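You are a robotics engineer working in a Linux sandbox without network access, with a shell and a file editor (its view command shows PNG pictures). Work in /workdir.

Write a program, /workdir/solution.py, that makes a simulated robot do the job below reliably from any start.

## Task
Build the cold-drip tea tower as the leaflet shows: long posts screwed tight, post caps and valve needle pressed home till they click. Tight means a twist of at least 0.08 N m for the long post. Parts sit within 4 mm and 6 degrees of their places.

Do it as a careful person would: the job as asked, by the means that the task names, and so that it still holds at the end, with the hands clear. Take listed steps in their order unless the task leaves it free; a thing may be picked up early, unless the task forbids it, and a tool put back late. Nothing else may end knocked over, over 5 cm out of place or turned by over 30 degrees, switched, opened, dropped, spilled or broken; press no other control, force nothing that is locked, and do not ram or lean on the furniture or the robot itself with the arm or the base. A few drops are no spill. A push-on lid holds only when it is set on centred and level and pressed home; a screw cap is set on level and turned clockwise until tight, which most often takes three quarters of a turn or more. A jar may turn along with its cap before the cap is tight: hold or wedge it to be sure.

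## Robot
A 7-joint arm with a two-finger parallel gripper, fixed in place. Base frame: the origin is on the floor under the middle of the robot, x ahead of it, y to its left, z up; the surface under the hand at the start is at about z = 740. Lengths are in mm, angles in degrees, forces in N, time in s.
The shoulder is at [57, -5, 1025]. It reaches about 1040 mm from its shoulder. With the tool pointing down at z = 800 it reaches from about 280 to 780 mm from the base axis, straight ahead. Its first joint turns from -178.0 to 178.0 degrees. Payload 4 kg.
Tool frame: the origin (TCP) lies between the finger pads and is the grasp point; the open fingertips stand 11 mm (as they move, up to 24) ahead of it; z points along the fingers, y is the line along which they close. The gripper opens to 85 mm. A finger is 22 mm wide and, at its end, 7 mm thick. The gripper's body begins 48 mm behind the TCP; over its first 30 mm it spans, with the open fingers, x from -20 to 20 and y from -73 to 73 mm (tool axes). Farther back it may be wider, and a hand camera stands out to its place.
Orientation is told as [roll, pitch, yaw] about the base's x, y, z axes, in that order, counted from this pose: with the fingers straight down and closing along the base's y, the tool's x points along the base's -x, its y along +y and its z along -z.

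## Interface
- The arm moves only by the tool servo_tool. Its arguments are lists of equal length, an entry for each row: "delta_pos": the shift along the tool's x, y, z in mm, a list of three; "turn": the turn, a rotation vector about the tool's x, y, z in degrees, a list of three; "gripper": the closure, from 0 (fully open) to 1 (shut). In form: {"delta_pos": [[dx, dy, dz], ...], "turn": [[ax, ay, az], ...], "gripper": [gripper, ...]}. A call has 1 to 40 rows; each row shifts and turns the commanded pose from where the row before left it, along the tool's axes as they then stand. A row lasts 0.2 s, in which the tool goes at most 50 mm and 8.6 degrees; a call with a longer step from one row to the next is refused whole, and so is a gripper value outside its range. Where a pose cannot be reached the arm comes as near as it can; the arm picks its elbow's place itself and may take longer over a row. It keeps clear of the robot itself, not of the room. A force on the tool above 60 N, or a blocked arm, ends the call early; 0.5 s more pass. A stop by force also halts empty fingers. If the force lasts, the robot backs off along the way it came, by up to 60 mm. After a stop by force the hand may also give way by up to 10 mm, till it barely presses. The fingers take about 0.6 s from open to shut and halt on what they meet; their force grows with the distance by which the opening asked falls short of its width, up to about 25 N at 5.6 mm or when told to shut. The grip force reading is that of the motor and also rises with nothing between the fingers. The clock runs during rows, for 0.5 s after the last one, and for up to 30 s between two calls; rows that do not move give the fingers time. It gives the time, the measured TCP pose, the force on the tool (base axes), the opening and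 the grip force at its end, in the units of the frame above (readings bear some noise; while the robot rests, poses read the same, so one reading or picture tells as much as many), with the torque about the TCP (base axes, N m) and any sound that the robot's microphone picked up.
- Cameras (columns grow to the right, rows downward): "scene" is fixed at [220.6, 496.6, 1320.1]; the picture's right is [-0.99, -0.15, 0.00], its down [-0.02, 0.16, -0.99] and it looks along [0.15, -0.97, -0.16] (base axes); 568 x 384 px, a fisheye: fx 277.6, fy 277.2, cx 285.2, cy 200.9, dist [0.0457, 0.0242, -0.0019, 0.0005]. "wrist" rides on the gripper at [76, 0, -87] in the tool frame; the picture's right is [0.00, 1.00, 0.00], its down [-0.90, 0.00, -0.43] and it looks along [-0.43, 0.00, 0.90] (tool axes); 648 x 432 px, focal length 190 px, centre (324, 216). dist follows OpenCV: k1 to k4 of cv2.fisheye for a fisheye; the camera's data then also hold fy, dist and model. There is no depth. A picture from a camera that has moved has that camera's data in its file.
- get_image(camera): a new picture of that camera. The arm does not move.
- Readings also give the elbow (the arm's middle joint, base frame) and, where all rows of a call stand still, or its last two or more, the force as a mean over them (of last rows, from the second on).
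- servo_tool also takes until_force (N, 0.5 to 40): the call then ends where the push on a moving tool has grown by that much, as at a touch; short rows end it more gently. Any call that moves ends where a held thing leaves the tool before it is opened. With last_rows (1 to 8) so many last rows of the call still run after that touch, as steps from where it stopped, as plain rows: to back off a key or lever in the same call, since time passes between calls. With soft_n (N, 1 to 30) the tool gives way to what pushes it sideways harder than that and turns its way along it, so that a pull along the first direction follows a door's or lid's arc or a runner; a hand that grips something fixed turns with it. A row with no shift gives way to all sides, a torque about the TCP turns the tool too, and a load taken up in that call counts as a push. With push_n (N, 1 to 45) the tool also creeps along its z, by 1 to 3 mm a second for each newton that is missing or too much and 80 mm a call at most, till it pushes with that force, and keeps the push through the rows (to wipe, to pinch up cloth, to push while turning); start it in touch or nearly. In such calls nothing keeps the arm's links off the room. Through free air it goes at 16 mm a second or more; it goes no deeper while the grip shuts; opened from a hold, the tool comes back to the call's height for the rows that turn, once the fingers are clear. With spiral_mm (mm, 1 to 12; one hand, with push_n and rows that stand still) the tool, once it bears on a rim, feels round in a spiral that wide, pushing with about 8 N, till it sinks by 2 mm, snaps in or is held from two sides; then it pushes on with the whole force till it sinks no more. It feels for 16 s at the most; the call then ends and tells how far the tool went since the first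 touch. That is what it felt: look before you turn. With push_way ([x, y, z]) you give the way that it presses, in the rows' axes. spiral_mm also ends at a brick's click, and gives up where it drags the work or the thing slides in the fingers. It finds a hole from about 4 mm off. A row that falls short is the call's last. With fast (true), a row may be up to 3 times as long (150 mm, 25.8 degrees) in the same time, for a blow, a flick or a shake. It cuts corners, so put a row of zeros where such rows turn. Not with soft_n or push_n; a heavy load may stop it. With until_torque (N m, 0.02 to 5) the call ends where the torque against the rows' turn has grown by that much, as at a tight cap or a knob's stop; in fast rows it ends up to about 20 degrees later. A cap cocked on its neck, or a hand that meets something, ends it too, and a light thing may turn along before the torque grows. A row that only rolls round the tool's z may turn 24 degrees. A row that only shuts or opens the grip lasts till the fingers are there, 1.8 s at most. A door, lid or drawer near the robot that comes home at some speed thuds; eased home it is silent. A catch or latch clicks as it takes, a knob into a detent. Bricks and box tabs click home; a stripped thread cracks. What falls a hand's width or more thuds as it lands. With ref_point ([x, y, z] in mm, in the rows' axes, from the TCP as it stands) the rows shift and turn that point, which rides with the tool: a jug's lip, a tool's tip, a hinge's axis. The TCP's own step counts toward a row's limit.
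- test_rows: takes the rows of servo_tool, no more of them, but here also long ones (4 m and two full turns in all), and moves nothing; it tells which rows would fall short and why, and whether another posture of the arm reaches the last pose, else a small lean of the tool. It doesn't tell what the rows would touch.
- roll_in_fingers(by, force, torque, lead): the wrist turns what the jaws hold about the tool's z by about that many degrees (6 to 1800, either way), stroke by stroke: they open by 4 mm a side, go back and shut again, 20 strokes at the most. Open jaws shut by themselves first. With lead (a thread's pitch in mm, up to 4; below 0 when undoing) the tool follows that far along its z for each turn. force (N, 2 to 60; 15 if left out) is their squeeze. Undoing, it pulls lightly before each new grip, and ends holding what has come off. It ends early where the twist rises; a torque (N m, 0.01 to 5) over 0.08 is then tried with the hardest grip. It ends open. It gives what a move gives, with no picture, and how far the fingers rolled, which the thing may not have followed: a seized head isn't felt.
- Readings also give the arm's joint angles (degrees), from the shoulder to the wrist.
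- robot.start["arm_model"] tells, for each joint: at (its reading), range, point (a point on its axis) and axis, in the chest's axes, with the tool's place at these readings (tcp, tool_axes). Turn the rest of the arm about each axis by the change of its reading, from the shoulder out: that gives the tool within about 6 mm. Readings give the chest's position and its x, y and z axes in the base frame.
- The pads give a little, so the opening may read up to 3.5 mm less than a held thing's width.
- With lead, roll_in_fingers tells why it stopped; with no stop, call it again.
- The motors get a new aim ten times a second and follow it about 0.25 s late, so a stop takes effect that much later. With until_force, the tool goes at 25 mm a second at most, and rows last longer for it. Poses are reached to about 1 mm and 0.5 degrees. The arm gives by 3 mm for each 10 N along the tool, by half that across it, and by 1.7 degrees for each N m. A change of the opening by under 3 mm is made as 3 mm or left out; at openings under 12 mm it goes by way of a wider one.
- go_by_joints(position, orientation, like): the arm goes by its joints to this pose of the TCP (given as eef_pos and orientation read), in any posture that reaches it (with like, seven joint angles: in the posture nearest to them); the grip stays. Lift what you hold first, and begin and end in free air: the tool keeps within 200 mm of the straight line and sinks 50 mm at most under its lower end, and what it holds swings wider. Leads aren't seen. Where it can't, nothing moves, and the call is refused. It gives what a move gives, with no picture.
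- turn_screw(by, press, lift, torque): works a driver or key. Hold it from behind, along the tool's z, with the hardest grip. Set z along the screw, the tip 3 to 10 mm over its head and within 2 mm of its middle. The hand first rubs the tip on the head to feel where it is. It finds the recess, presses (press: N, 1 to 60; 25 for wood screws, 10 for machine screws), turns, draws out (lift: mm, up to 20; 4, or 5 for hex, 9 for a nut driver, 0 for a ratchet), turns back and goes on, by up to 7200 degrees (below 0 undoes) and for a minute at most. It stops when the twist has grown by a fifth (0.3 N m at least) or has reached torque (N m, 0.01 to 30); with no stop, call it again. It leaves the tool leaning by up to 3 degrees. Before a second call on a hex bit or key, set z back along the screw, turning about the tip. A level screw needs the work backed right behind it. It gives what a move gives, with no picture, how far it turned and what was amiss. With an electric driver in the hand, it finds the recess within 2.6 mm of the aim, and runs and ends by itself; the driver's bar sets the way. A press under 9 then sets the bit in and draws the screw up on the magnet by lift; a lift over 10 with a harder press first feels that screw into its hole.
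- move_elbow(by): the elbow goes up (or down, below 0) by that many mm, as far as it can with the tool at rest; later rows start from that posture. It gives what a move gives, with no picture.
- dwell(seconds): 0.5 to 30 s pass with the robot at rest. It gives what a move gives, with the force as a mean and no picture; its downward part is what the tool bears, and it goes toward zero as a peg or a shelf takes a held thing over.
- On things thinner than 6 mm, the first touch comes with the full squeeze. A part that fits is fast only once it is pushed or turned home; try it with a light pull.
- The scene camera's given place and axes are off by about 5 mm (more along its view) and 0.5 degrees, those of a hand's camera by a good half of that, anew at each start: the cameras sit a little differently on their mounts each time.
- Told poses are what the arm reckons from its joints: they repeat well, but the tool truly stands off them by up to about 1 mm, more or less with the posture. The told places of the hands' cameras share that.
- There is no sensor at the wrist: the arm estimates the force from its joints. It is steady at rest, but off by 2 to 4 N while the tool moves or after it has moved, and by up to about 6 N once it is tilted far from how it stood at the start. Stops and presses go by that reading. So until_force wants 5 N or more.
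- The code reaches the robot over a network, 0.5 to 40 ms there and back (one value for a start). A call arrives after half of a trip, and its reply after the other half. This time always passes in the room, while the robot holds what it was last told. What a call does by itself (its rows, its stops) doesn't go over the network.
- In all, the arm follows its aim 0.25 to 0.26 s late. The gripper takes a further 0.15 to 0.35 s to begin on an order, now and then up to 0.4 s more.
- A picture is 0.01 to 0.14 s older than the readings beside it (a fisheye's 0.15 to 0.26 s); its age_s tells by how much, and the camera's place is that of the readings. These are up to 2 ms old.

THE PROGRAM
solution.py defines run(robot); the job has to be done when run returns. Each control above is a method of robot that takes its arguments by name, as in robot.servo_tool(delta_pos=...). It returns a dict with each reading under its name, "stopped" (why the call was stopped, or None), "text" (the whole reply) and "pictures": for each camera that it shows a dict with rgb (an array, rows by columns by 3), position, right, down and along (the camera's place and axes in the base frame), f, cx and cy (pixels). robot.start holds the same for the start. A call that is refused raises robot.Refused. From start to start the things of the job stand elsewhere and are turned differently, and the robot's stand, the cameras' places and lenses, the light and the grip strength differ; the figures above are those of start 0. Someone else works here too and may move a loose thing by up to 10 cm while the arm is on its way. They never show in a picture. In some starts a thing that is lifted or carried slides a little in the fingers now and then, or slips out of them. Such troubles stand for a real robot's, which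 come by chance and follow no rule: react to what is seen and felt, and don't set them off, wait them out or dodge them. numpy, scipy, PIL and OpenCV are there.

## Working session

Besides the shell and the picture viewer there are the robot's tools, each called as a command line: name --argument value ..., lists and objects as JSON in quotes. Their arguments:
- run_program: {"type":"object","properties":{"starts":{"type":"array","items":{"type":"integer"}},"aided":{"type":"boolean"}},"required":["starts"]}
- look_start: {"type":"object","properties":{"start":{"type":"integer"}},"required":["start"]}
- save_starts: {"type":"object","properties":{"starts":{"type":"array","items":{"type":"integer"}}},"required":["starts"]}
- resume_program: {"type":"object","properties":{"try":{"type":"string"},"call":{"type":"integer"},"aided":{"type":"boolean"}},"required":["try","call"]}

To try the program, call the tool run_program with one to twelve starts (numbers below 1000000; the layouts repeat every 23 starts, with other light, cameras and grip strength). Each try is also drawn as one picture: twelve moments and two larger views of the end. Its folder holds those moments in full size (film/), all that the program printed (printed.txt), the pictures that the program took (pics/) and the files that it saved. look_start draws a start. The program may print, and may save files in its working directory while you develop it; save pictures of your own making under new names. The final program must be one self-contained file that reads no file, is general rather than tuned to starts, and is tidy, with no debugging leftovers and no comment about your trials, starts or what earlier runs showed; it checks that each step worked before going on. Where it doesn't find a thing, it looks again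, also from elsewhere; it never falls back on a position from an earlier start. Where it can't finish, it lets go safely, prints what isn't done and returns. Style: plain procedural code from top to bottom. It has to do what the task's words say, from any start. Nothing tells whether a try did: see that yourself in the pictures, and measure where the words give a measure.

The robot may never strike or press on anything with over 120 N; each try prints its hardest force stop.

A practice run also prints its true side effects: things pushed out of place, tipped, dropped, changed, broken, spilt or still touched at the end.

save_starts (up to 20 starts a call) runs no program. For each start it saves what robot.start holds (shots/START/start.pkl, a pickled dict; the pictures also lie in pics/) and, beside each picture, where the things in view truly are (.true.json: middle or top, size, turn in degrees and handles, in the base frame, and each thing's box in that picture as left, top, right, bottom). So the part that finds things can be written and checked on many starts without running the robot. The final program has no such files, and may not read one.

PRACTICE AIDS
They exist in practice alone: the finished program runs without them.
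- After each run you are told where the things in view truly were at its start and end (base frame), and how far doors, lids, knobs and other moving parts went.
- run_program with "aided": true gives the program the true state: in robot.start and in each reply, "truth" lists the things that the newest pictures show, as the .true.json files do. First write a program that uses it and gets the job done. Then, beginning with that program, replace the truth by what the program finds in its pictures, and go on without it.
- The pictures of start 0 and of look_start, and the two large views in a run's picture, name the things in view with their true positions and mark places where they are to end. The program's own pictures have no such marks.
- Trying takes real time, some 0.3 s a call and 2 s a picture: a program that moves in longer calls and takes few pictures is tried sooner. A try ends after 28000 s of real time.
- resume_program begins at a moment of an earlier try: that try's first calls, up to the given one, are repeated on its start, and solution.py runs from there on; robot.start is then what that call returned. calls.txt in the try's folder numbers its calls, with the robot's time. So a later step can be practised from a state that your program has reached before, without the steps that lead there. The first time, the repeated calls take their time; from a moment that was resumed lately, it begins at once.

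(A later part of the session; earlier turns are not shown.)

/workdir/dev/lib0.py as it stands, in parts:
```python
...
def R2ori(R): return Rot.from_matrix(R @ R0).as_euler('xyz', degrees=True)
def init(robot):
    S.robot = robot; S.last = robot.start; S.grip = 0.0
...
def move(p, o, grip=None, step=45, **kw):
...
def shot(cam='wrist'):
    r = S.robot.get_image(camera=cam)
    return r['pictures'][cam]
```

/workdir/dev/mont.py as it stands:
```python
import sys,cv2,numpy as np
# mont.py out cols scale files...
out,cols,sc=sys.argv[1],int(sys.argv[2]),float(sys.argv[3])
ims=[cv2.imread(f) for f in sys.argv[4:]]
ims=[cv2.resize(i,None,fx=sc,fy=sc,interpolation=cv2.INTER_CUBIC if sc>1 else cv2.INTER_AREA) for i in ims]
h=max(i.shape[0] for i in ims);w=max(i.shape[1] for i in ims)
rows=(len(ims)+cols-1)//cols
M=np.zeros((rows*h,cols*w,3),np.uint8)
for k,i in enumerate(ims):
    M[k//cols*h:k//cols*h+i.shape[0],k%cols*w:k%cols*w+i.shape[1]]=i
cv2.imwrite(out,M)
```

run_program --starts '[0]' --aided true

```text
start 0: the program ran to its end; ended at 9 s after 8 calls; force stops 0; side effects: none; picture: runs/004_start0/film.png
truly, at the start (base frame, mm): tower base middle [523.0, -44.0, 757.0], turned -90.0 degrees; short post middle [465.0, 362.0, 791.0], turned 74.0 degrees; short post middle [513.0, 348.0, 791.0], turned 74.0 degrees; short post middle [561.0, 334.0, 791.0], turned 74.0 degrees; shelf ring middle [401.0, 168.0, 747.0], turned 111.0 degrees; shelf ring middle [627.0, 207.0, 747.0], turned 174.0 degrees; glass carafe middle [765.0, -150.0, 779.0], turned -96.0 degrees; carafe funnel middle [670.0, 52.0, 748.0], turned 20.0 degrees; short leaf glass middle [588.0, -519.0, 776.0], turned -136.0 degrees; tall water glass middle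 [801.0, -289.0, 787.0], turned 45.0 degrees; stemmed leaf filter middle [442.0, -524.0, 777.0], turned 58.0 degrees; drip spreader middle [464.0, -360.0, 748.0], turned 108.0 degrees; ice grid middle [532.0, -191.0, 773.0], turned 80.0 degrees; wooden lid middle [430.0, -258.0, 748.0], turned -175.0 degrees; long post middle [478.0, 408.0, 827.0], turned 74.0 degrees; post cap middle [672.0, -132.0, 750.0], turned 172.0 degrees
truly, at the end (base frame, mm): tower base middle [523.0, -44.0, 757.0], turned -90.0 degrees; short post middle [465.0, 362.0, 791.0], turned 74.0 degrees; short post middle [513.0, 348.0, 791.0], turned 74.0 degrees; short post middle [561.0, 334.0, 791.0], turned 74.0 degrees; shelf ring middle [401.0, 168.0, 747.0], turned 111.0 degrees; shelf ring middle [627.0, 207.0, 747.0], turned 174.0 degrees; glass carafe middle [765.0, -150.0, 779.0], turned -96.0 degrees; carafe funnel middle [670.0, 52.0, 748.0], turned 20.0 degrees; short leaf glass middle [588.0, -519.0, 776.0], turned -136.0 degrees; tall water glass middle [801.0, -289.0, 787.0], turned 45.0 degrees; stemmed leaf filter middle [442.0, -524.0, 777.0], turned 58.0 degrees; drip spreader middle [464.0, -360.0, 748.0], turned 108.0 degrees; ice grid middle [532.0, -191.0, 773.0], turned 80.0 degrees; wooden lid middle [430.0, -258.0, 748.0], turned -175.0 degrees; long post middle [478.0, 408.0, 827.0], turned 74.0 degrees; post cap middle [672.0, -132.0, 750.0], turned 172.0 degrees
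['Refused', 'start']
dict_keys(['stopped', 'text', 'time_s', 'eef_pos', 'orientation', 'wrist_force', 'torque', 'gripper_width', 'grip_force', 'joint angles', 'elbow', "joints allow a turn about the tool's z of", 'chest position', 'chest axes', 'truth', 'pictures'])
time_s: 3.8
eef_pos: [499.9, 148.0, 1099.5]
orientation: [0.2, 0.1, 0.0]
wrist_force: [-2.4, -0.9, -3.1]
torque: [0.05, -0.39, 0.02]
gripper_width: 85.3
grip_force: 0.2
joint angles: [55.4, 29.3, 65.5, 72.3, -26.7, 94.3, -175.1]
elbow: [187.0, 167.9, 1388.9]
joints allow a turn about the tool's z of: [20.0, -360.0]
chest position: [0.0, -0.1, 1024.8]
chest axes: [[1.0, 0.0, 0.0], [0.0, 1.0, 0.0], [0.0, 0.0, 1.0]]
dict_keys([])
dict_keys(['stopped', 'text', 'taken', 'truth', 'pictures']) taken
time_s: 6.0
eef_pos: [600.0, 152.0, 1100.6]
orientation: [-0.1, -25.2, 0.0]
wrist_force: [-2.1, -1.0, -1.8]
torque: [0.01, -0.44, -0.03]
gripper_width: 85.3
grip_force: 0.1
joint angles: [66.7, 31.1, 78.7, 82.8, -34.9, 65.6, -169.2]
elbow: [158.1, 201.2, 1382.0]
joints allow a turn about the tool's z of: [20.0, -360.0]
chest position: [0.0, -0.1, 1024.8]
chest axes: [[1.0, 0.0, 0.0], [0.0, 1.0, 0.0], [0.0, 0.0, 1.0]]
time_s: 7.4
eef_pos: [679.7, 149.5, 1050.1]
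orientation: [-0.2, -24.9, 0.0]
wrist_force: [1.0, 0.2, -2.6]
torque: [-0.06, 0.02, 0.0]
gripper_width: 85.3
grip_force: 0.1
joint angles: [51.6, 40.7, 69.1, 74.1, -43.0, 64.7, -166.4]
elbow: [241.0, 212.9, 1339.8]
joints allow a turn about the tool's z of: [10.0, -360.0]
chest position: [0.0, -0.1, 1024.8]
chest axes: [[1.0, -0.0001, 0.0], [0.0001, 1.0, 0.0], [0.0, 0.0, 1.0]]
time_s: 8.5
eef_pos: [679.9, 249.8, 1050.4]
orientation: [-0.3, -24.9, 0.1]
wrist_force: [-3.1, -0.8, -0.3]
torque: [0.0, -0.46, 0.0]
gripper_width: 85.3
grip_force: 0.0
joint angles: [58.4, 49.1, 77.1, 64.5, -49.6, 72.5, -175.8]
elbow: [238.0, 268.9, 1294.9]
joints allow a turn about the tool's z of: [0.0, -360.0]
chest position: [0.0, -0.1, 1024.8]
chest axes: [[1.0, 0.0, 0.0], [0.0, 1.0, 0.0], [0.0, 0.0, 1.0]]
```

```bash
cd /workdir; ls -R runs/004_start0; cat runs/004_start0/calls.txt; python3 dev/mont.py v/a.png 2 1.5 runs/004_start0/pics/00[1-9]*wrist.png
```

```text
runs/004_start0:
calls.txt
film
film.png
pics
printed.txt
solution.py

runs/004_start0/film:
00_0s.png
01_0s.png
02_0s.png
03_6s.png
04_6s.png
05_6s.png
06_6s.png
07_6s.png
08_6s.png
09_9s.png
10_9s.png
11_9s.png

runs/004_start0/pics:
000_scene.json
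000_scene.png
000_wrist.json
000_wrist.png
002_wrist.json
002_wrist.png
005_wrist.json
005_wrist.png
007_wrist.json
007_wrist.png
009_wrist.json
009_wrist.png
1 3.8 s servo_tool
2 3.9 s get_image
3 6.0 s servo_tool
4 6.0 s get_image
5 7.4 s servo_tool
6 7.4 s get_image
7 8.5 s servo_tool
8 8.5 s get_image
```

View /workdir/v/a.png

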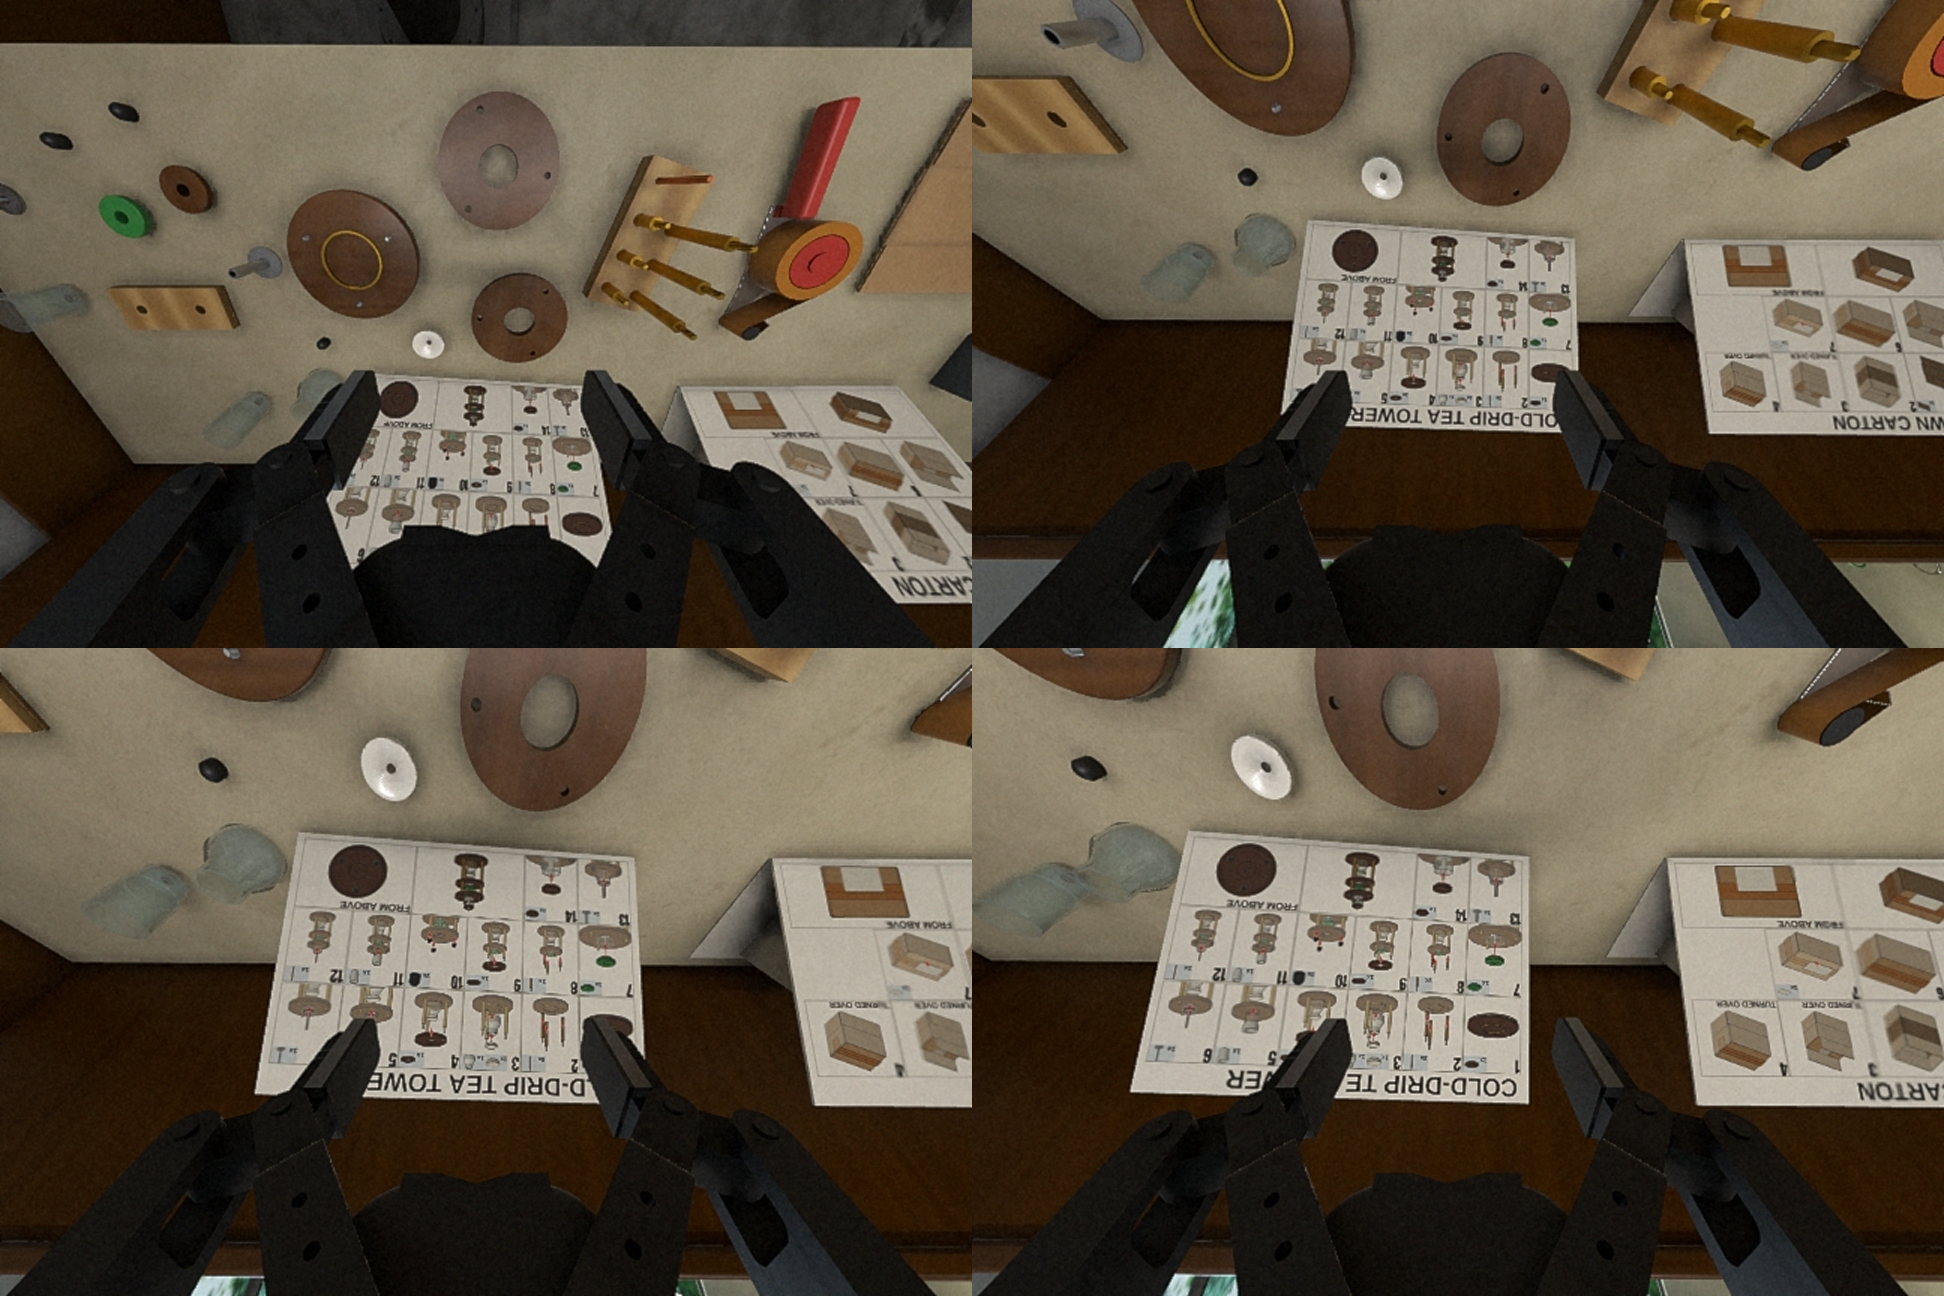

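View /workdir/runs/004_start0/film.png

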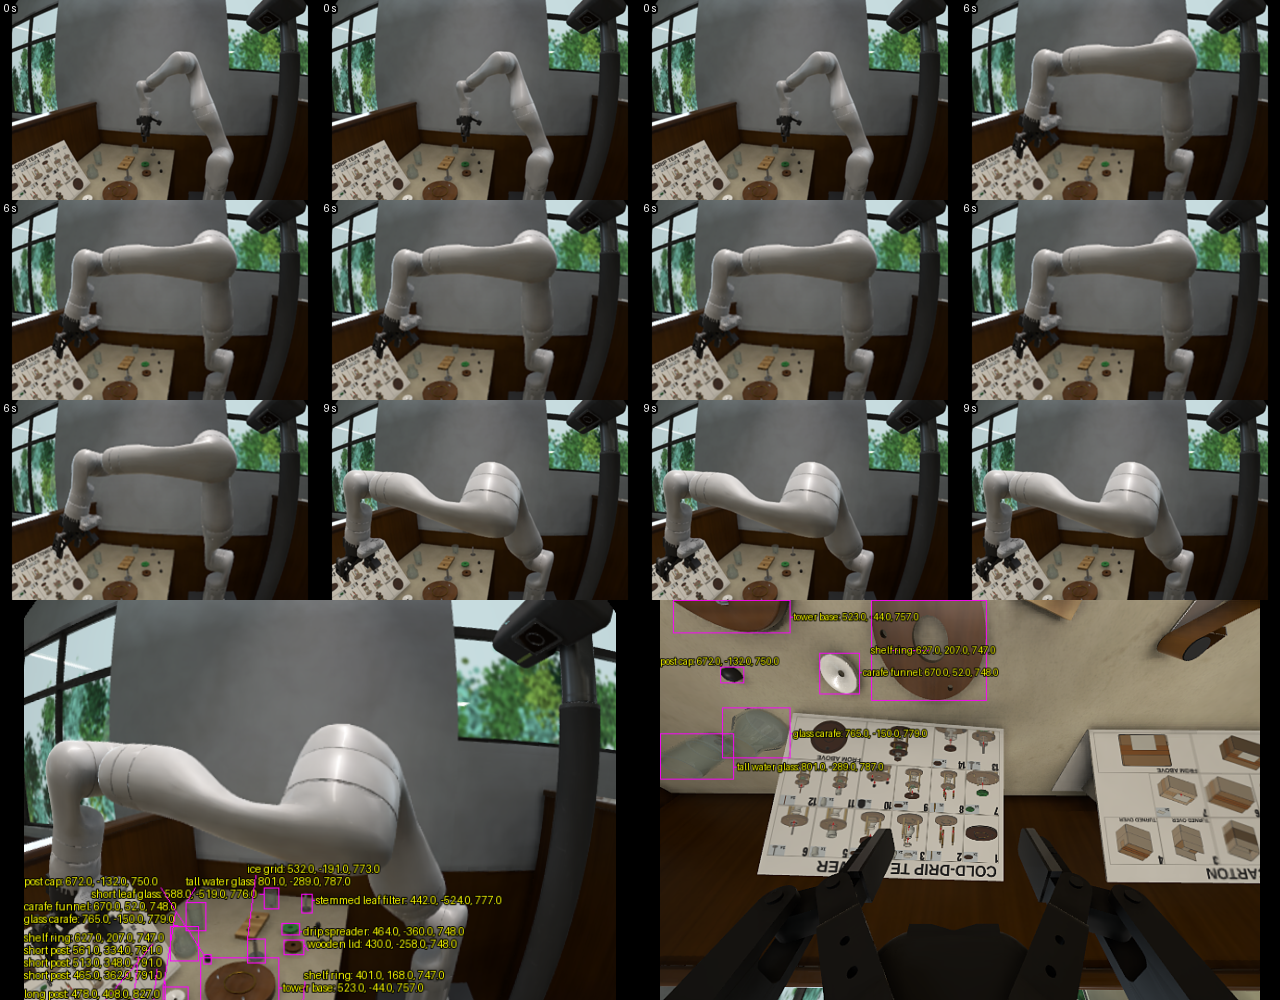

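```bash
cd /workdir; cat > dev/geo.py <<'E'
import json,numpy as np,cv2
def load(p):
    c=json.load(open(p.replace('.png','.json')))
    c={k:(np.array(v) if isinstance(v,list) else v) for k,v in c.items()}
    c['rgb']=cv2.imread(p)[:,:,::-1].copy(); return c
def ray(c,u,v):
    d=c['along']+c['right']*(u-c['cx'])/c['f']+c['down']*(v-c['cy'])/c['f']; return d/np.linalg.norm(d)
def onz(c,u,v,z):
    d=ray(c,u,v); return c['position']+d*(z-c['position'][2])/d[2]
def proj(c,P):
    d=np.asarray(P,float)-c['position']; z=d@c['along']
    return np.stack([c['cx']+c['f']*(d@c['right'])/z,c['cy']+c['f']*(d@c['down'])/z],-1)
def tri(obs):
    A=np.zeros((3,3));b=np.zeros(3)
    for c,u,v in obs:
        d=ray(c,u,v);M=np.eye(3)-np.outer(d,d);A+=M;b+=M@c['position']
    return np.linalg.solve(A,b)
E
python3 -c "
import sys;sys.path.insert(0,'dev')
from geo import *
a=load('runs/004_start0/pics/007_wrist.png');b=load('runs/004_start0/pics/009_wrist.png');c=load('runs/004_start0/pics/005_wrist.png')
print(tri([(a,199.3,123.3),(b,144.7,122),(c,224.7,147)]))
print(tri([(a,422.7,140),(b,371.3,139.3),(c,402,159)]))
print(tri([(a,170,297.3),(b,105.3,296)]))
print(tri([(c,405,285),(b,371.3,303.3)]))
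"
```

```text
[732.76130894 -78.007052   746.46104988]
[765.88366128 341.00308725 743.47634777]
[ 880.54514321  -88.79889735 1006.45658911]
[ 900.25932478  325.20034866 1005.84498698]
```

```bash
cd /workdir; cat > dev/t1.py <<'E'
def run(robot):
    init(robot)
    A=np.array([732.8,-78,746]);B=np.array([765.9,341,744]);C=np.array([873,-89,1006.])
    ex=(B-A)/np.linalg.norm(B-A); ey=(C-A); ey-=ex*(ex@ey); ey/=np.linalg.norm(ey); n=np.cross(ex,ey)
    if n[2]<0: n=-n
    R=np.stack([-ey,ex,-n],1); print(np.linalg.det(R),R2ori(R))
    move([550,0,1100],[0,-30,0])
    for j,v in enumerate([270,190,110]):
        for u in ([50,155,265,370] if j%2==0 else [370,265,155,50]):
            r=move(A+ex*u+ey*v+n*35,R); print(r['eef_pos'],r['orientation']); shot()
E
cat dev/lib0.py dev/t1.py > solution.py
```

```text
(no output)
```

run_program --starts '[0]'

```text
start 0: the program ran to its end; ended at 22 s after 25 calls; force stops 0; side effects: none; picture: runs/005_start0/film.png
truly, at the start (base frame, mm): tower base middle [523.0, -44.0, 757.0], turned -90.0 degrees; short post middle [465.0, 362.0, 791.0], turned 74.0 degrees; short post middle [513.0, 348.0, 791.0], turned 74.0 degrees; short post middle [561.0, 334.0, 791.0], turned 74.0 degrees; shelf ring middle [401.0, 168.0, 747.0], turned 111.0 degrees; shelf ring middle [627.0, 207.0, 747.0], turned 174.0 degrees; glass carafe middle [765.0, -150.0, 779.0], turned -96.0 degrees; carafe funnel middle [670.0, 52.0, 748.0], turned 20.0 degrees; short leaf glass middle [588.0, -519.0, 776.0], turned -136.0 degrees; tall water glass middle [801.0, -289.0, 787.0], turned 45.0 degrees; stemmed leaf filter middle [442.0, -524.0, 777.0], turned 58.0 degrees; drip spreader middle [464.0, -360.0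, 748.0], turned 108.0 degrees; ice grid middle [532.0, -191.0, 773.0], turned 80.0 degrees; wooden lid middle [430.0, -258.0, 748.0], turned -175.0 degrees; long post middle [478.0, 408.0, 827.0], turned 74.0 degrees; post cap middle [672.0, -132.0, 750.0], turned 172.0 degrees
truly, at the end (base frame, mm): tower base middle [523.0, -44.0, 757.0], turned -90.0 degrees; short post middle [465.0, 362.0, 791.0], turned 74.0 degrees; short post middle [513.0, 348.0, 791.0], turned 74.0 degrees; short post middle [561.0, 334.0, 791.0], turned 74.0 degrees; shelf ring middle [401.0, 168.0, 747.0], turned 111.0 degrees; shelf ring middle [627.0, 207.0, 747.0], turned 174.0 degrees; carafe funnel middle [670.0, 52.0, 748.0], turned 20.0 degrees; short leaf glass middle [588.0, -519.0, 776.0], turned -136.0 degrees; stemmed leaf filter middle [442.0, -524.0, 777.0], turned 58.0 degrees; drip spreader middle [464.0, -360.0, 748.0], turned 108.0 degrees; ice grid middle [532.0, -191.0, 773.0], turned 80.0 degrees; wooden lid middle [430.0, -258.0, 748.0], turned -175.0 degrees; long post middle [478.0, 408.0, 827.0], turned 74.0 degrees; post cap middle [672.0, -132.0, 750.0], turned 172.0 degrees; long post middle [526.0, 394.0, 827.0], turned 74.0 degrees; long post middle [575.0, 381.0, 827.0], turned 74.0 degrees
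1.0 [ -0.57304394 -61.59014484  -4.01281524]
[833.8, -34.1, 999.6] [0.2, -61.6, -4.4]
[843.6, 69.5, 999.3] [-0.6, -61.7, -4.0]
[850.6, 180.6, 998.6] [-0.6, -61.4, -4.2]
[859.3, 284.0, 997.5] [-0.8, -61.3, -4.1]
[821.9, 286.5, 928.8] [-0.4, -61.9, -3.9]
[813.7, 183.7, 928.1] [-0.8, -61.8, -3.8]
[804.0, 73.1, 928.5] [-0.2, -61.2, -4.3]
[796.5, -31.9, 930.4] [-0.5, -61.7, -4.2]
[758.5, -30.8, 858.6] [-0.5, -61.6, -4.1]
[766.6, 75.7, 858.5] [-0.6, -61.7, -4.1]
[773.9, 185.2, 858.0] [-0.7, -61.6, -3.5]
[784.1, 289.4, 857.5] [-0.6, -61.6, -4.2]
```

```bash
cd /workdir; cat > dev/leaf.py <<'E'
import sys;sys.path.insert(0,'dev')
from geo import *
import glob
A=np.array([732.8,-78,746]);B=np.array([765.9,341,744]);C=np.array([873,-89,1006.])
ex=(B-A)/np.linalg.norm(B-A); ey=(C-A); ey-=ex*(ex@ey); ey/=np.linalg.norm(ey)
fs=sorted(glob.glob('runs/005_start0/pics/*wrist.png'))[1:]
s=4
U,V=np.meshgrid(np.arange(430*s)[::-1]/s-5,np.arange(305*s)[::-1]/s-5)
P=A+U[...,None]*ex+V[...,None]*ey
best=np.full(U.shape,-1e9);out=np.zeros(U.shape+(3,),np.uint8)
for f in fs:
    c=load(f);q=proj(c,P).astype(np.float32)
    im=cv2.remap(c['rgb'],q[...,0],q[...,1],cv2.INTER_CUBIC)
    sc=-np.hypot(q[...,0]-324,(q[...,1]-130)*1.2); sc[(q[...,1]>245)|(q[...,1]<2)]-=1000
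    m=sc>best; best[m]=sc[m]; out[m]=im[m]
cv2.imwrite('v/leaf.png',out[:,:,::-1])
E
python3 dev/leaf.py
```

```text
(no output)
```

View /workdir/v/leaf.png

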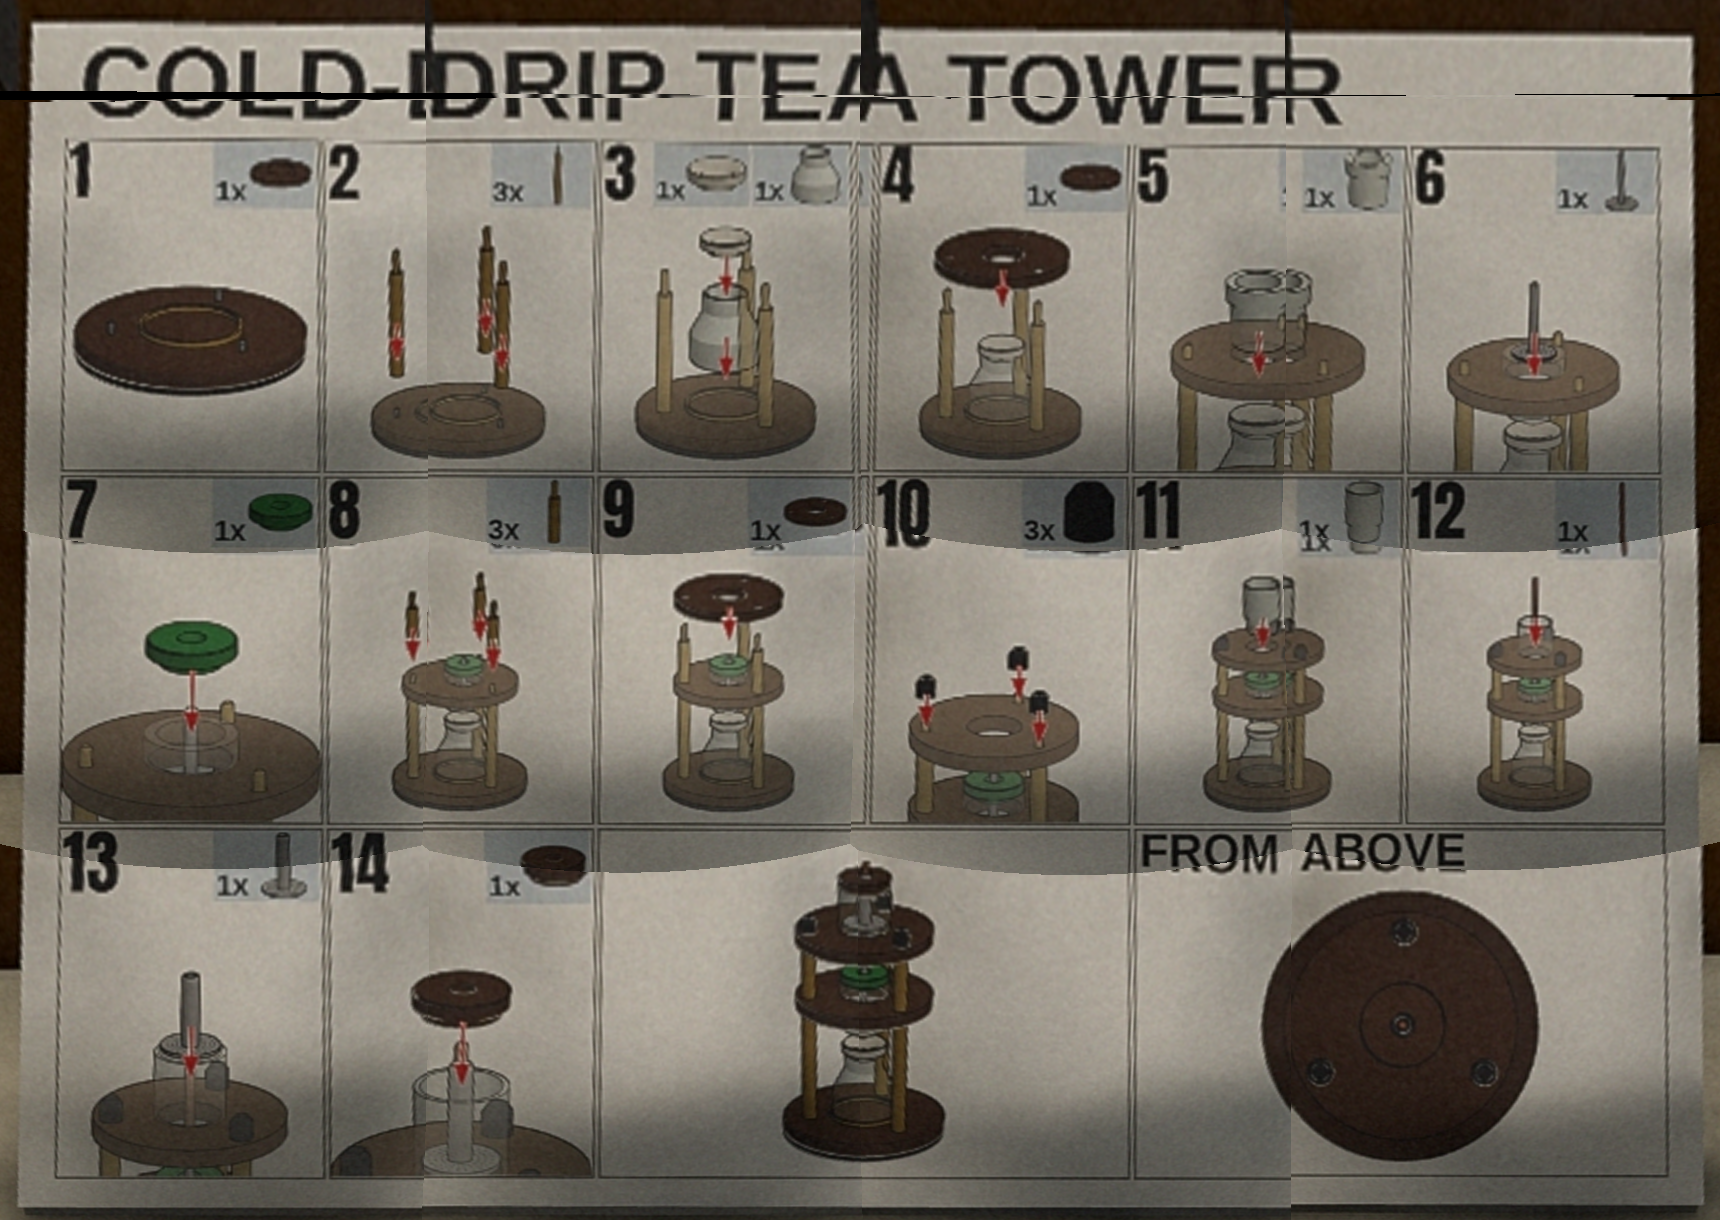

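```bash
cd /workdir; cat > dev/kin.py <<'E'
import numpy as np, pickle
from scipy.spatial.transform import Rotation as Rot
def zero_model(am, chest=np.array([0,0,1024.8])):
    P=np.array(am['point']);A=np.array(am['axis']);q=np.radians(am['at'])
    A/=np.linalg.norm(A,axis=1)[:,None]
    tcp=np.array(am['tcp']);T=np.array(am['tool_axes']).T
    for i in range(7):
        R=Rot.from_rotvec(-A[i]*q[i]).as_matrix()
        for j in range(i+1,7):
            P[j]=P[i]+R@(P[j]-P[i]);A[j]=R@A[j]
        tcp=P[i]+R@(tcp-P[i]);T=R@T
    return P+chest,A,tcp+chest,T
if __name__=='__main__':
    np.set_printoptions(precision=2,suppress=True)
    for s in (0,1,5):
        d=pickle.load(open(f'shots/{s}/start.pkl','rb'))
        for x in zero_model(d['arm_model']): print(x)
E
python3 dev/kin.py; python3 - <<'E'
import json,pickle
import numpy as np
for s in range(23):
    d=pickle.load(open(f'/workdir/shots/{s}/start.pkl','rb'))
    t=json.load(open(f'/workdir/shots/{s}/pics/000_wrist.true.json'))['things']
    print(s,d['chest position'],' | '.join(f"{x['name'].split()[-1][:5]} {x['centre'][0]:.0f},{x['centre'][1]:.0f}"+('*' if np.hypot(*x['centre'][:2])>770 else '')+('L' if x['tilt'] else '') for x in t if x['name']!='short post'))
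E
```

```text
[[  60.      0.    896.4 ]
 [  59.95   -5.38 1024.8 ]
 [  60.01  -11.72 1235.23]
 [  59.95   -5.35 1445.62]
 [  59.99    0.99 1654.08]
 [  59.98    1.22 1760.03]
 [  59.98    1.38 1927.43]]
[[ 0.  0.  1.]
 [ 0.  1.  0.]
 [ 0.  0. -1.]
 [ 0.  1. -0.]
 [ 0. -0. -1.]
 [ 0.  1. -0.]
 [ 0. -0. -1.]]
[  60.      1.42 2069.53]
[[-1.  0. -0.]
 [-0. -1.  0.]
 [-0.  0.  1.]]
[[  60.      0.    896.4 ]
 [  60.06   -5.38 1024.8 ]
 [  59.95  -11.78 1235.16]
 [  59.9    -5.31 1445.53]
 [  59.88    1.01 1653.97]
 [  59.91    1.12 1759.89]
 [  59.9     1.35 1927.29]]
[[ 0.  0.  1.]
 [-0.  1.  0.]
 [ 0.  0. -1.]
 [ 0.  1.  0.]
 [ 0.  0. -1.]
 [-0.  1.  0.]
 [ 0.  0. -1.]]
[  59.86    1.35 2069.39]
[[-1.  0. -0.]
 [-0. -1. -0.]
 [-0. -0.  1.]]
[[  60.      0.    896.4 ]
 [  59.99   -5.32 1024.8 ]
 [  60.    -11.75 1235.17]
 [  60.03   -5.36 1445.58]
 [  60.07    0.98 1653.97]
 [  60.12    1.18 1759.91]
 [  60.09    1.39 1927.31]]
[[ 0.  0.  1.]
 [ 0.  1.  0.]
 [-0. -0. -1.]
 [ 0.  1.  0.]
 [-0.  0. -1.]
 [ 0.  1. -0.]
 [-0. -0. -1.]]
[  60.1     1.37 2069.41]
[[-1. -0.  0.]
 [ 0. -1.  0.]
 [ 0.  0.  1.]]
0 [0.0, -0.1, 1024.8] base 523,-44 | ring 401,168 | ring 627,207 | caraf 765,-150* | funne 670,52 | glass 588,-519* | glass 801,-289* | filte 442,-524 | sprea 464,-360 | grid 532,-191 | lid 430,-258 | post 478,408 | cap 672,-132
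1 [-0.0, 0.1, 1024.9] base 564,30 | ring 457,251 | ring 682,272 | caraf 754,-54 | funne 394,88 | glass 777,-175* | glass 654,-478*L | filte 492,-170 | sprea 453,-285 | grid 743,-377* | lid 393,-158 | post 472,472 | cap 605,-176
2 [-0.1, -0.0, 1024.8] base 400,-91 | ring 344,154 | ring 562,177 | caraf 577,-74 | funne 567,-246 | glass 700,-158 | glass 759,-318* | filte 304,-518 | sprea 337,-432 | grid 507,-586* | lid 330,-272 | post 518,368 | cap 348,-354
3 [-0.0, 0.2, 1024.9] base 581,-85 | ring 443,135 | ring 638,157 | caraf 485,-257 | funne 383,-39 | glass 688,-249 | glass 693,-571* | filte 526,-499 | sprea 376,-301 | grid 806,-227* | lid 474,-416 | post 445,355 | cap 391,-169
4 [-0.2, 0.0, 1024.9] base 488,11 | ring 399,242 | ring 601,242 | caraf 554,-180 | funne 790,-275* | glass 529,-297L | glass 558,-448 | filte 323,-375 | sprea 447,-296 | grid 464,-157 | lid 367,-174 | post 492,438 | cap 317,70
5 [0.0, 0.0, 1024.8] base 600,-22 | ring 503,206 | ring 719,208 | caraf 841,-138* | funne 604,-295 | glass 563,-182 | glass 919,-256* | filte 435,-35 | sprea 524,-295 | grid 482,-422 | lid 423,-124 | post 506,408 | cap 419,-192
6 [-0.0, 0.0, 1025.0] base 464,-70 | ring 350,147 | ring 526,189 | caraf 612,-251 | funne 303,-108 | glass 736,-321* | glass 409,-590 | filte 331,-198 | sprea 532,-570* | grid 295,-327 | lid 322,-428 | post 502,363 | cap 592,-141
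7 [-0.0, 0.1, 1024.8] base 451,-78 | ring 349,142 | ring 541,142 | caraf 659,-156 | funne 441,-521 | glass 676,-270 | glass 287,-198 | filte 385,-226 | sprea 511,-248 | grid 452,-438 | lid 303,-441 | post 519,342 | cap 383,-297
8 [-0.0, 0.1, 1024.8] base 464,80 | ring 349,292 | ring 541,292 | caraf 619,82 | funne 496,-61 | glass 437,-238L | glass 706,-164 | filte 341,-232 | sprea 287,-145 | grid 456,-396 | lid 645,-64 | post 444,488 | cap 305,136
9 [0.2, 0.0, 1024.9] base 464,80 | ring 349,292 | ring 577,308 | caraf 647,6 | funne 628,120 | glass 524,-352L | glass 748,-151 | filte 319,80 | sprea 433,-83 | grid 654,-85 | lid 448,-453 | post 473,505 | cap 262,-130
10 [0.0, -0.1, 1024.8] base 614,30 | ring 512,245 | ring 726,235 | caraf 863,-92* | funne 578,-461 | glass 466,-312 | glass 835,-258* | filte 621,-134 | sprea 559,-275 | grid 492,-442 | lid 458,-160 | post 530,448 | cap 781,4*
11 [0.0, -0.2, 1025.0] base 433,70 | ring 349,292 | ring 572,292 | caraf 508,-99 | funne 407,-165 | glass 663,49 | glass 311,-167 | filte 687,-200 | sprea 545,-434 | grid 353,-373 | lid 272,-28 | post 467,518 | cap 730,-12
12 [-0.0, 0.1, 1024.6] base 514,-70 | ring 394,166 | ring 591,142 | caraf 569,-255 | funne 358,-2 | glass 754,-162* | glass 590,-587* | filte 673,-128 | sprea 810,-473* | grid 416,-433 | lid 394,-245 | post 449,370 | cap 472,-510
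13 [0.1, 0.0, 1024.8] base 500,126 | ring 367,345 | ring 559,325 | caraf 497,-44 | funne 595,-26 | glass 382,-169 | glass 450,-381 | filte 291,-116 | sprea 303,-278 | grid 419,-268 | lid 296,-8 | post 446,547 | cap 444,-147
14 [0.0, -0.1, 1024.7] base 514,30 | ring 357,259 | ring 600,248 | caraf 686,-13 | funne 509,-175 | glass 715,-125 | glass 726,-290* | filte 506,-373 | sprea 419,-178 | grid 364,-446 | lid 341,-51 | post 483,447 | cap 370,97
15 [0.1, -0.1, 1024.9] base 514,-20 | ring 394,196 | ring 604,202 | caraf 630,-193 | funne 660,-47 | glass 657,-305 | glass 376,-191 | filte 439,-508 | sprea 556,-404 | grid 318,-444 | lid 334,-69 | post 547,403 | cap 354,-323
16 [0.0, -0.0, 1024.8] base 540,-22 | ring 443,196 | ring 645,200 | caraf 750,-151 | funne 635,-221 | glass 724,-231L | glass 536,-540 | filte 433,-207 | sprea 376,26 | grid 435,-407 | lid 526,-298 | post 609,424 | cap 359,-458
17 [-0.2, -0.1, 1024.8] base 514,130 | ring 387,357 | ring 594,358 | caraf 351,84 | funne 520,-21 | glass 568,-403 | glass 339,-237 | filte 783,-91* | sprea 695,46 | grid 443,-226 | lid 315,190 | post 456,568 | cap 520,-213
18 [-0.0, -0.2, 1024.8] base 519,-72 | ring 473,162 | ring 684,140 | caraf 700,-153 | funne 721,-259 | glass 746,-352*L | glass 381,-556 | filte 398,-379 | sprea 557,-380 | grid 516,-521 | lid 531,-244 | post 587,364 | cap 404,-282
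19 [-0.1, 0.1, 1024.9] base 537,119 | ring 312,284 | ring 517,347 | caraf 548,-37 | funne 322,122 | glass 706,-143 | glass 323,-290 | filte 385,34 | sprea 313,-158 | grid 441,-329 | lid 429,-78 | post 324,556 | cap 470,-166
20 [0.0, -0.1, 1024.8] base 464,130 | ring 349,342 | ring 541,342 | caraf 642,50 | funne 425,-125 | glass 746,-66 | glass 688,-242 | filte 323,-339 | sprea 310,81 | grid 456,-37 | lid 327,-78 | post 350,531 | cap 374,-282
21 [-0.1, 0.2, 1024.8] base 495,30 | ring 349,242 | ring 557,253 | caraf 759,-206* | funne 382,-184 | glass 317,-39 | glass 440,-474 | filte 474,-120 | sprea 411,-381 | grid 323,-319 | lid 598,-164 | post 483,463 | cap 394,-256
22 [0.0, 0.0, 1024.7] base 581,-79 | ring 421,145 | ring 632,160 | caraf 656,-249 | funne 343,-43 | glass 694,-395* | glass 450,-351 | filte 361,-174 | sprea 331,-508 | grid 454,-265 | lid 365,-260 | post 439,360 | cap 377,-372
```

```bash
cd /workdir; cat > dev/t1.py <<'E'
def run(robot):
    init(robot)
    objs={'base':(400,-91,765),'ring':(344,154,755),'ring2':(562,177,755),'carafe':(577,-74,780),'funnel':(567,-246,750),'leaf':(700,-158,776),'tall':(759,-318,787),
      'block':(560,-410,755),'grid':(507,-586,770),'filter':(304,-518,770),'spreader':(337,-432,750),'lid':(330,-272,750),'cap':(348,-354,750)}
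    r=move([500,200,1050],[0,0,0])
    for nm,(x,y,z) in [('rack',(540,330,800))]:
        for o,p in (([0,0,0],[x,y,950]),([0,0,0],[x-60,y-60,930]),([0,-45,90],[x,y-90,900]),([0,-45,90],[x-70,y-90,870])):
            r=move(p,o); print(nm,r['eef_pos'],r['orientation'],r['joint angles']); shot()
        move([x-70,y-90,1000],[0,0,0])
    for nm,(x,y,z) in objs.items():
        az=np.degrees(np.arctan2(y,x-60)); 
        yaw=az-25
        d=np.array([np.cos(np.radians(yaw)),np.sin(np.radians(yaw)),0])
        P=np.array([x,y,z])
        top=max(z+ (z-740)+25,790)
        if nm in('base','ring','ring2'): top=800
        r=move([x,y,900]+d*10,[0,-10,yaw])
        r=move([x,y,top]+d*30,[0,0 if np.hypot(x,y)<720 else -20,yaw]); print(nm,r['eef_pos'],r['orientation'],r['joint angles']); shot()
        r=move([x,y,max(top,820)]+d*25,[0,-45,yaw]); print(nm,r['eef_pos'],r['orientation'],r['joint angles']); 
        q=robot.get_image(camera='wrist')
        print([(t['name'],t['centre'],t['size']) for t in q['truth'] if 'needle' in t['name'] or 'cap' in t['name'] or 'block' in t['name']] if 'truth' in q else '')
        r=move([x,y,900]+d*10,[0,-10,yaw])
E
cat dev/lib0.py dev/t1.py > solution.py
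```

```text
(no output)
```

run_program --starts '[2]' --aided true

```text
start 2: the program ran to its end; ended at 98 s after 88 calls; force stops 0; side effects: none; picture: runs/006_start2/film.png
truly, at the start (base frame, mm): tower base middle [400.0, -91.0, 757.0], turned -180.0 degrees; short post middle [510.0, 320.0, 791.0], turned 80.0 degrees; short post middle [559.0, 312.0, 791.0], turned 80.0 degrees; short post middle [608.0, 303.0, 791.0], turned 80.0 degrees; shelf ring middle [344.0, 154.0, 747.0], turned 110.0 degrees; shelf ring middle [562.0, 177.0, 747.0], turned 179.0 degrees; glass carafe middle [577.0, -74.0, 779.0], turned -45.0 degrees; carafe funnel middle [567.0, -246.0, 748.0], turned -158.0 degrees; short leaf glass middle [700.0, -158.0, 776.0], turned -130.0 degrees; tall water glass middle [759.0, -318.0, 787.0], turned 64.0 degrees; stemmed leaf filter middle [304.0, -518.0, 777.0], turned -42.0 degrees; drip spreader middle [337.0, -432.0, 748.0], turned -140.0 degrees; ice grid middle [507.0, -586.0, 773.0], turned 117.0 degrees; wooden lid middle [330.0, -272.0, 748.0], turned 44.0 degrees; long post middle [518.0, 368.0, 827.0], turned 80.0 degrees; post cap middle [348.0, -354.0, 750.0], turned -6.0 degrees
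truly, at the end (base frame, mm): tower base middle [400.0, -91.0, 757.0], turned -180.0 degrees; shelf ring middle [344.0, 154.0, 747.0], turned 110.0 degrees; glass carafe middle [577.0, -74.0, 779.0], turned -45.0 degrees; carafe funnel middle [567.0, -246.0, 748.0], turned -158.0 degrees; tall water glass middle [759.0, -318.0, 787.0], turned 64.0 degrees; stemmed leaf filter middle [304.0, -518.0, 777.0], turned -42.0 degrees; drip spreader middle [337.0, -432.0, 748.0], turned -140.0 degrees; ice grid middle [507.0, -586.0, 773.0], turned 117.0 degrees; wooden lid middle [330.0, -272.0, 748.0], turned 44.0 degrees; long post middle [518.0, 368.0, 827.0], turned 80.0 degrees; post cap middle [348.0, -354.0, 750.0], turned -6.0 degrees; long post middle [567.0, 359.0, 827.0], turned 80.0 degrees; post cap middle [276.0, -148.0, 750.0], turned -175.0 degrees; long post middle [616.0, 351.0, 827.0], turned 80.0 degrees; post cap middle [440.0, -398.0, 750.0], turned -10.0 degrees; glass holder middle [554.0, -405.0, 749.0], turned -90.0 degrees
9.0, 21.0])]
carafe [602.3, -90.2, 844.5] [-0.2, 0.3, -32.9] [-42.0, 73.6, -86.2, 78.7, 73.0, 89.9, 111.0]
carafe [598.3, -86.7, 845.6] [0.5, -45.1, -33.8] [-38.3, 66.7, -72.9, 122.4, 119.5, 85.1, 57.0]
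[('post cap', [348.0, -354.0, 750.0], [19.0, 19.0, 21.0])]
funnel [586.9, -269.6, 790.1] [-0.6, -0.3, -50.9] [-55.4, 78.0, -80.8, 70.9, 76.2, 85.9, 115.0]
funnel [582.2, -265.4, 819.8] [0.2, -44.9, -51.2] [-54.5, 69.5, -68.5, 115.2, 122.6, 80.6, 60.2]
[('post cap', [348.0, -354.0, 750.0], [19.0, 19.0, 21.0])]
leaf [723.8, -175.4, 836.0] [0.3, -0.2, -38.9] [-29.7, 77.5, -78.1, 36.7, 73.0, 92.8, 135.0]
leaf [719.1, -173.9, 837.1] [0.2, -44.8, -39.2] [-38.7, 68.2, -65.1, 95.9, 117.2, 69.9, 73.7]
[('post cap', [348.0, -354.0, 750.0], [19.0, 19.0, 21.0])]
tall [778.8, -341.2, 859.5] [0.1, -19.9, -49.6] [-32.6, 76.6, -70.3, 27.6, 80.0, 78.5, 136.1]
tall [775.2, -336.6, 858.7] [-0.1, -45.0, -48.9] [-41.1, 69.2, -58.6, 70.3, 106.7, 59.8, 91.8]
[('post cap', [348.0, -354.0, 750.0], [19.0, 19.0, 21.0])]
block [572.0, -437.7, 793.9] [0.1, 0.2, -64.6] [-57.8, 77.8, -70.8, 44.1, 67.5, 86.0, 132.0]
block [571.4, -432.0, 819.1] [-0.4, -44.9, -64.3] [-60.9, 64.2, -55.5, 98.6, 116.2, 63.8, 66.4]
[('post cap', [348.0, -354.0, 750.0], [19.0, 19.0, 21.0])]
grid [512.9, -615.9, 825.8] [0.0, -20.0, -78.0] [-66.8, 73.8, -63.0, 45.6, 75.8, 71.1, 125.4]
grid [512.8, -610.8, 824.5] [0.0, -45.3, -77.6] [-68.3, 66.4, -49.4, 78.8, 108.2, 54.9, 79.8]
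[('post cap', [348.0, -354.0, 750.0], [19.0, 19.0, 21.0])]
filter [302.5, -548.6, 826.1] [-0.2, -0.1, -89.8] [-92.0, 68.3, -68.0, 67.3, 61.3, 79.8, 121.8]
filter [304.6, -543.0, 825.0] [0.6, -44.8, -90.2] [-88.0, 58.7, -54.6, 113.5, 118.4, 65.8, 54.2]
[('post cap', [348.0, -354.0, 750.0], [19.0, 19.0, 21.0])]
spreader [341.0, -460.9, 788.5] [-0.1, 0.3, -82.1] [-90.0, 67.7, -67.6, 83.6, 63.8, 72.3, 113.0]
spreader [339.7, -457.5, 821.5] [0.7, -45.0, -83.0] [-81.6, 58.4, -56.9, 124.7, 121.0, 72.4, 45.4]
[('post cap', [348.0, -354.0, 750.0], [19.0, 19.0, 21.0])]
lid [342.1, -301.4, 790.4] [0.0, 0.0, -70.4] [-87.9, 61.3, -70.9, 110.7, 67.2, 64.0, 97.1]
lid [338.9, -295.6, 817.4] [-0.1, -41.2, -70.1] [-72.6, 78.8, -83.9, 144.9, 114.2, 109.9, 40.1]
[('post cap', [348.0, -354.0, 750.0], [19.0, 19.0, 21.0])]
cap [355.8, -382.7, 789.9] [0.0, 0.1, -76.0] [-90.4, 84.3, -94.4, 96.2, 83.8, 93.7, 97.8]
cap [354.3, -378.4, 820.7] [0.3, -44.9, -76.1] [-80.7, 75.5, -77.5, 134.3, 122.7, 100.1, 49.5]
[('post cap', [348.0, -354.0, 750.0], [19.0, 19.0, 21.0])]
```

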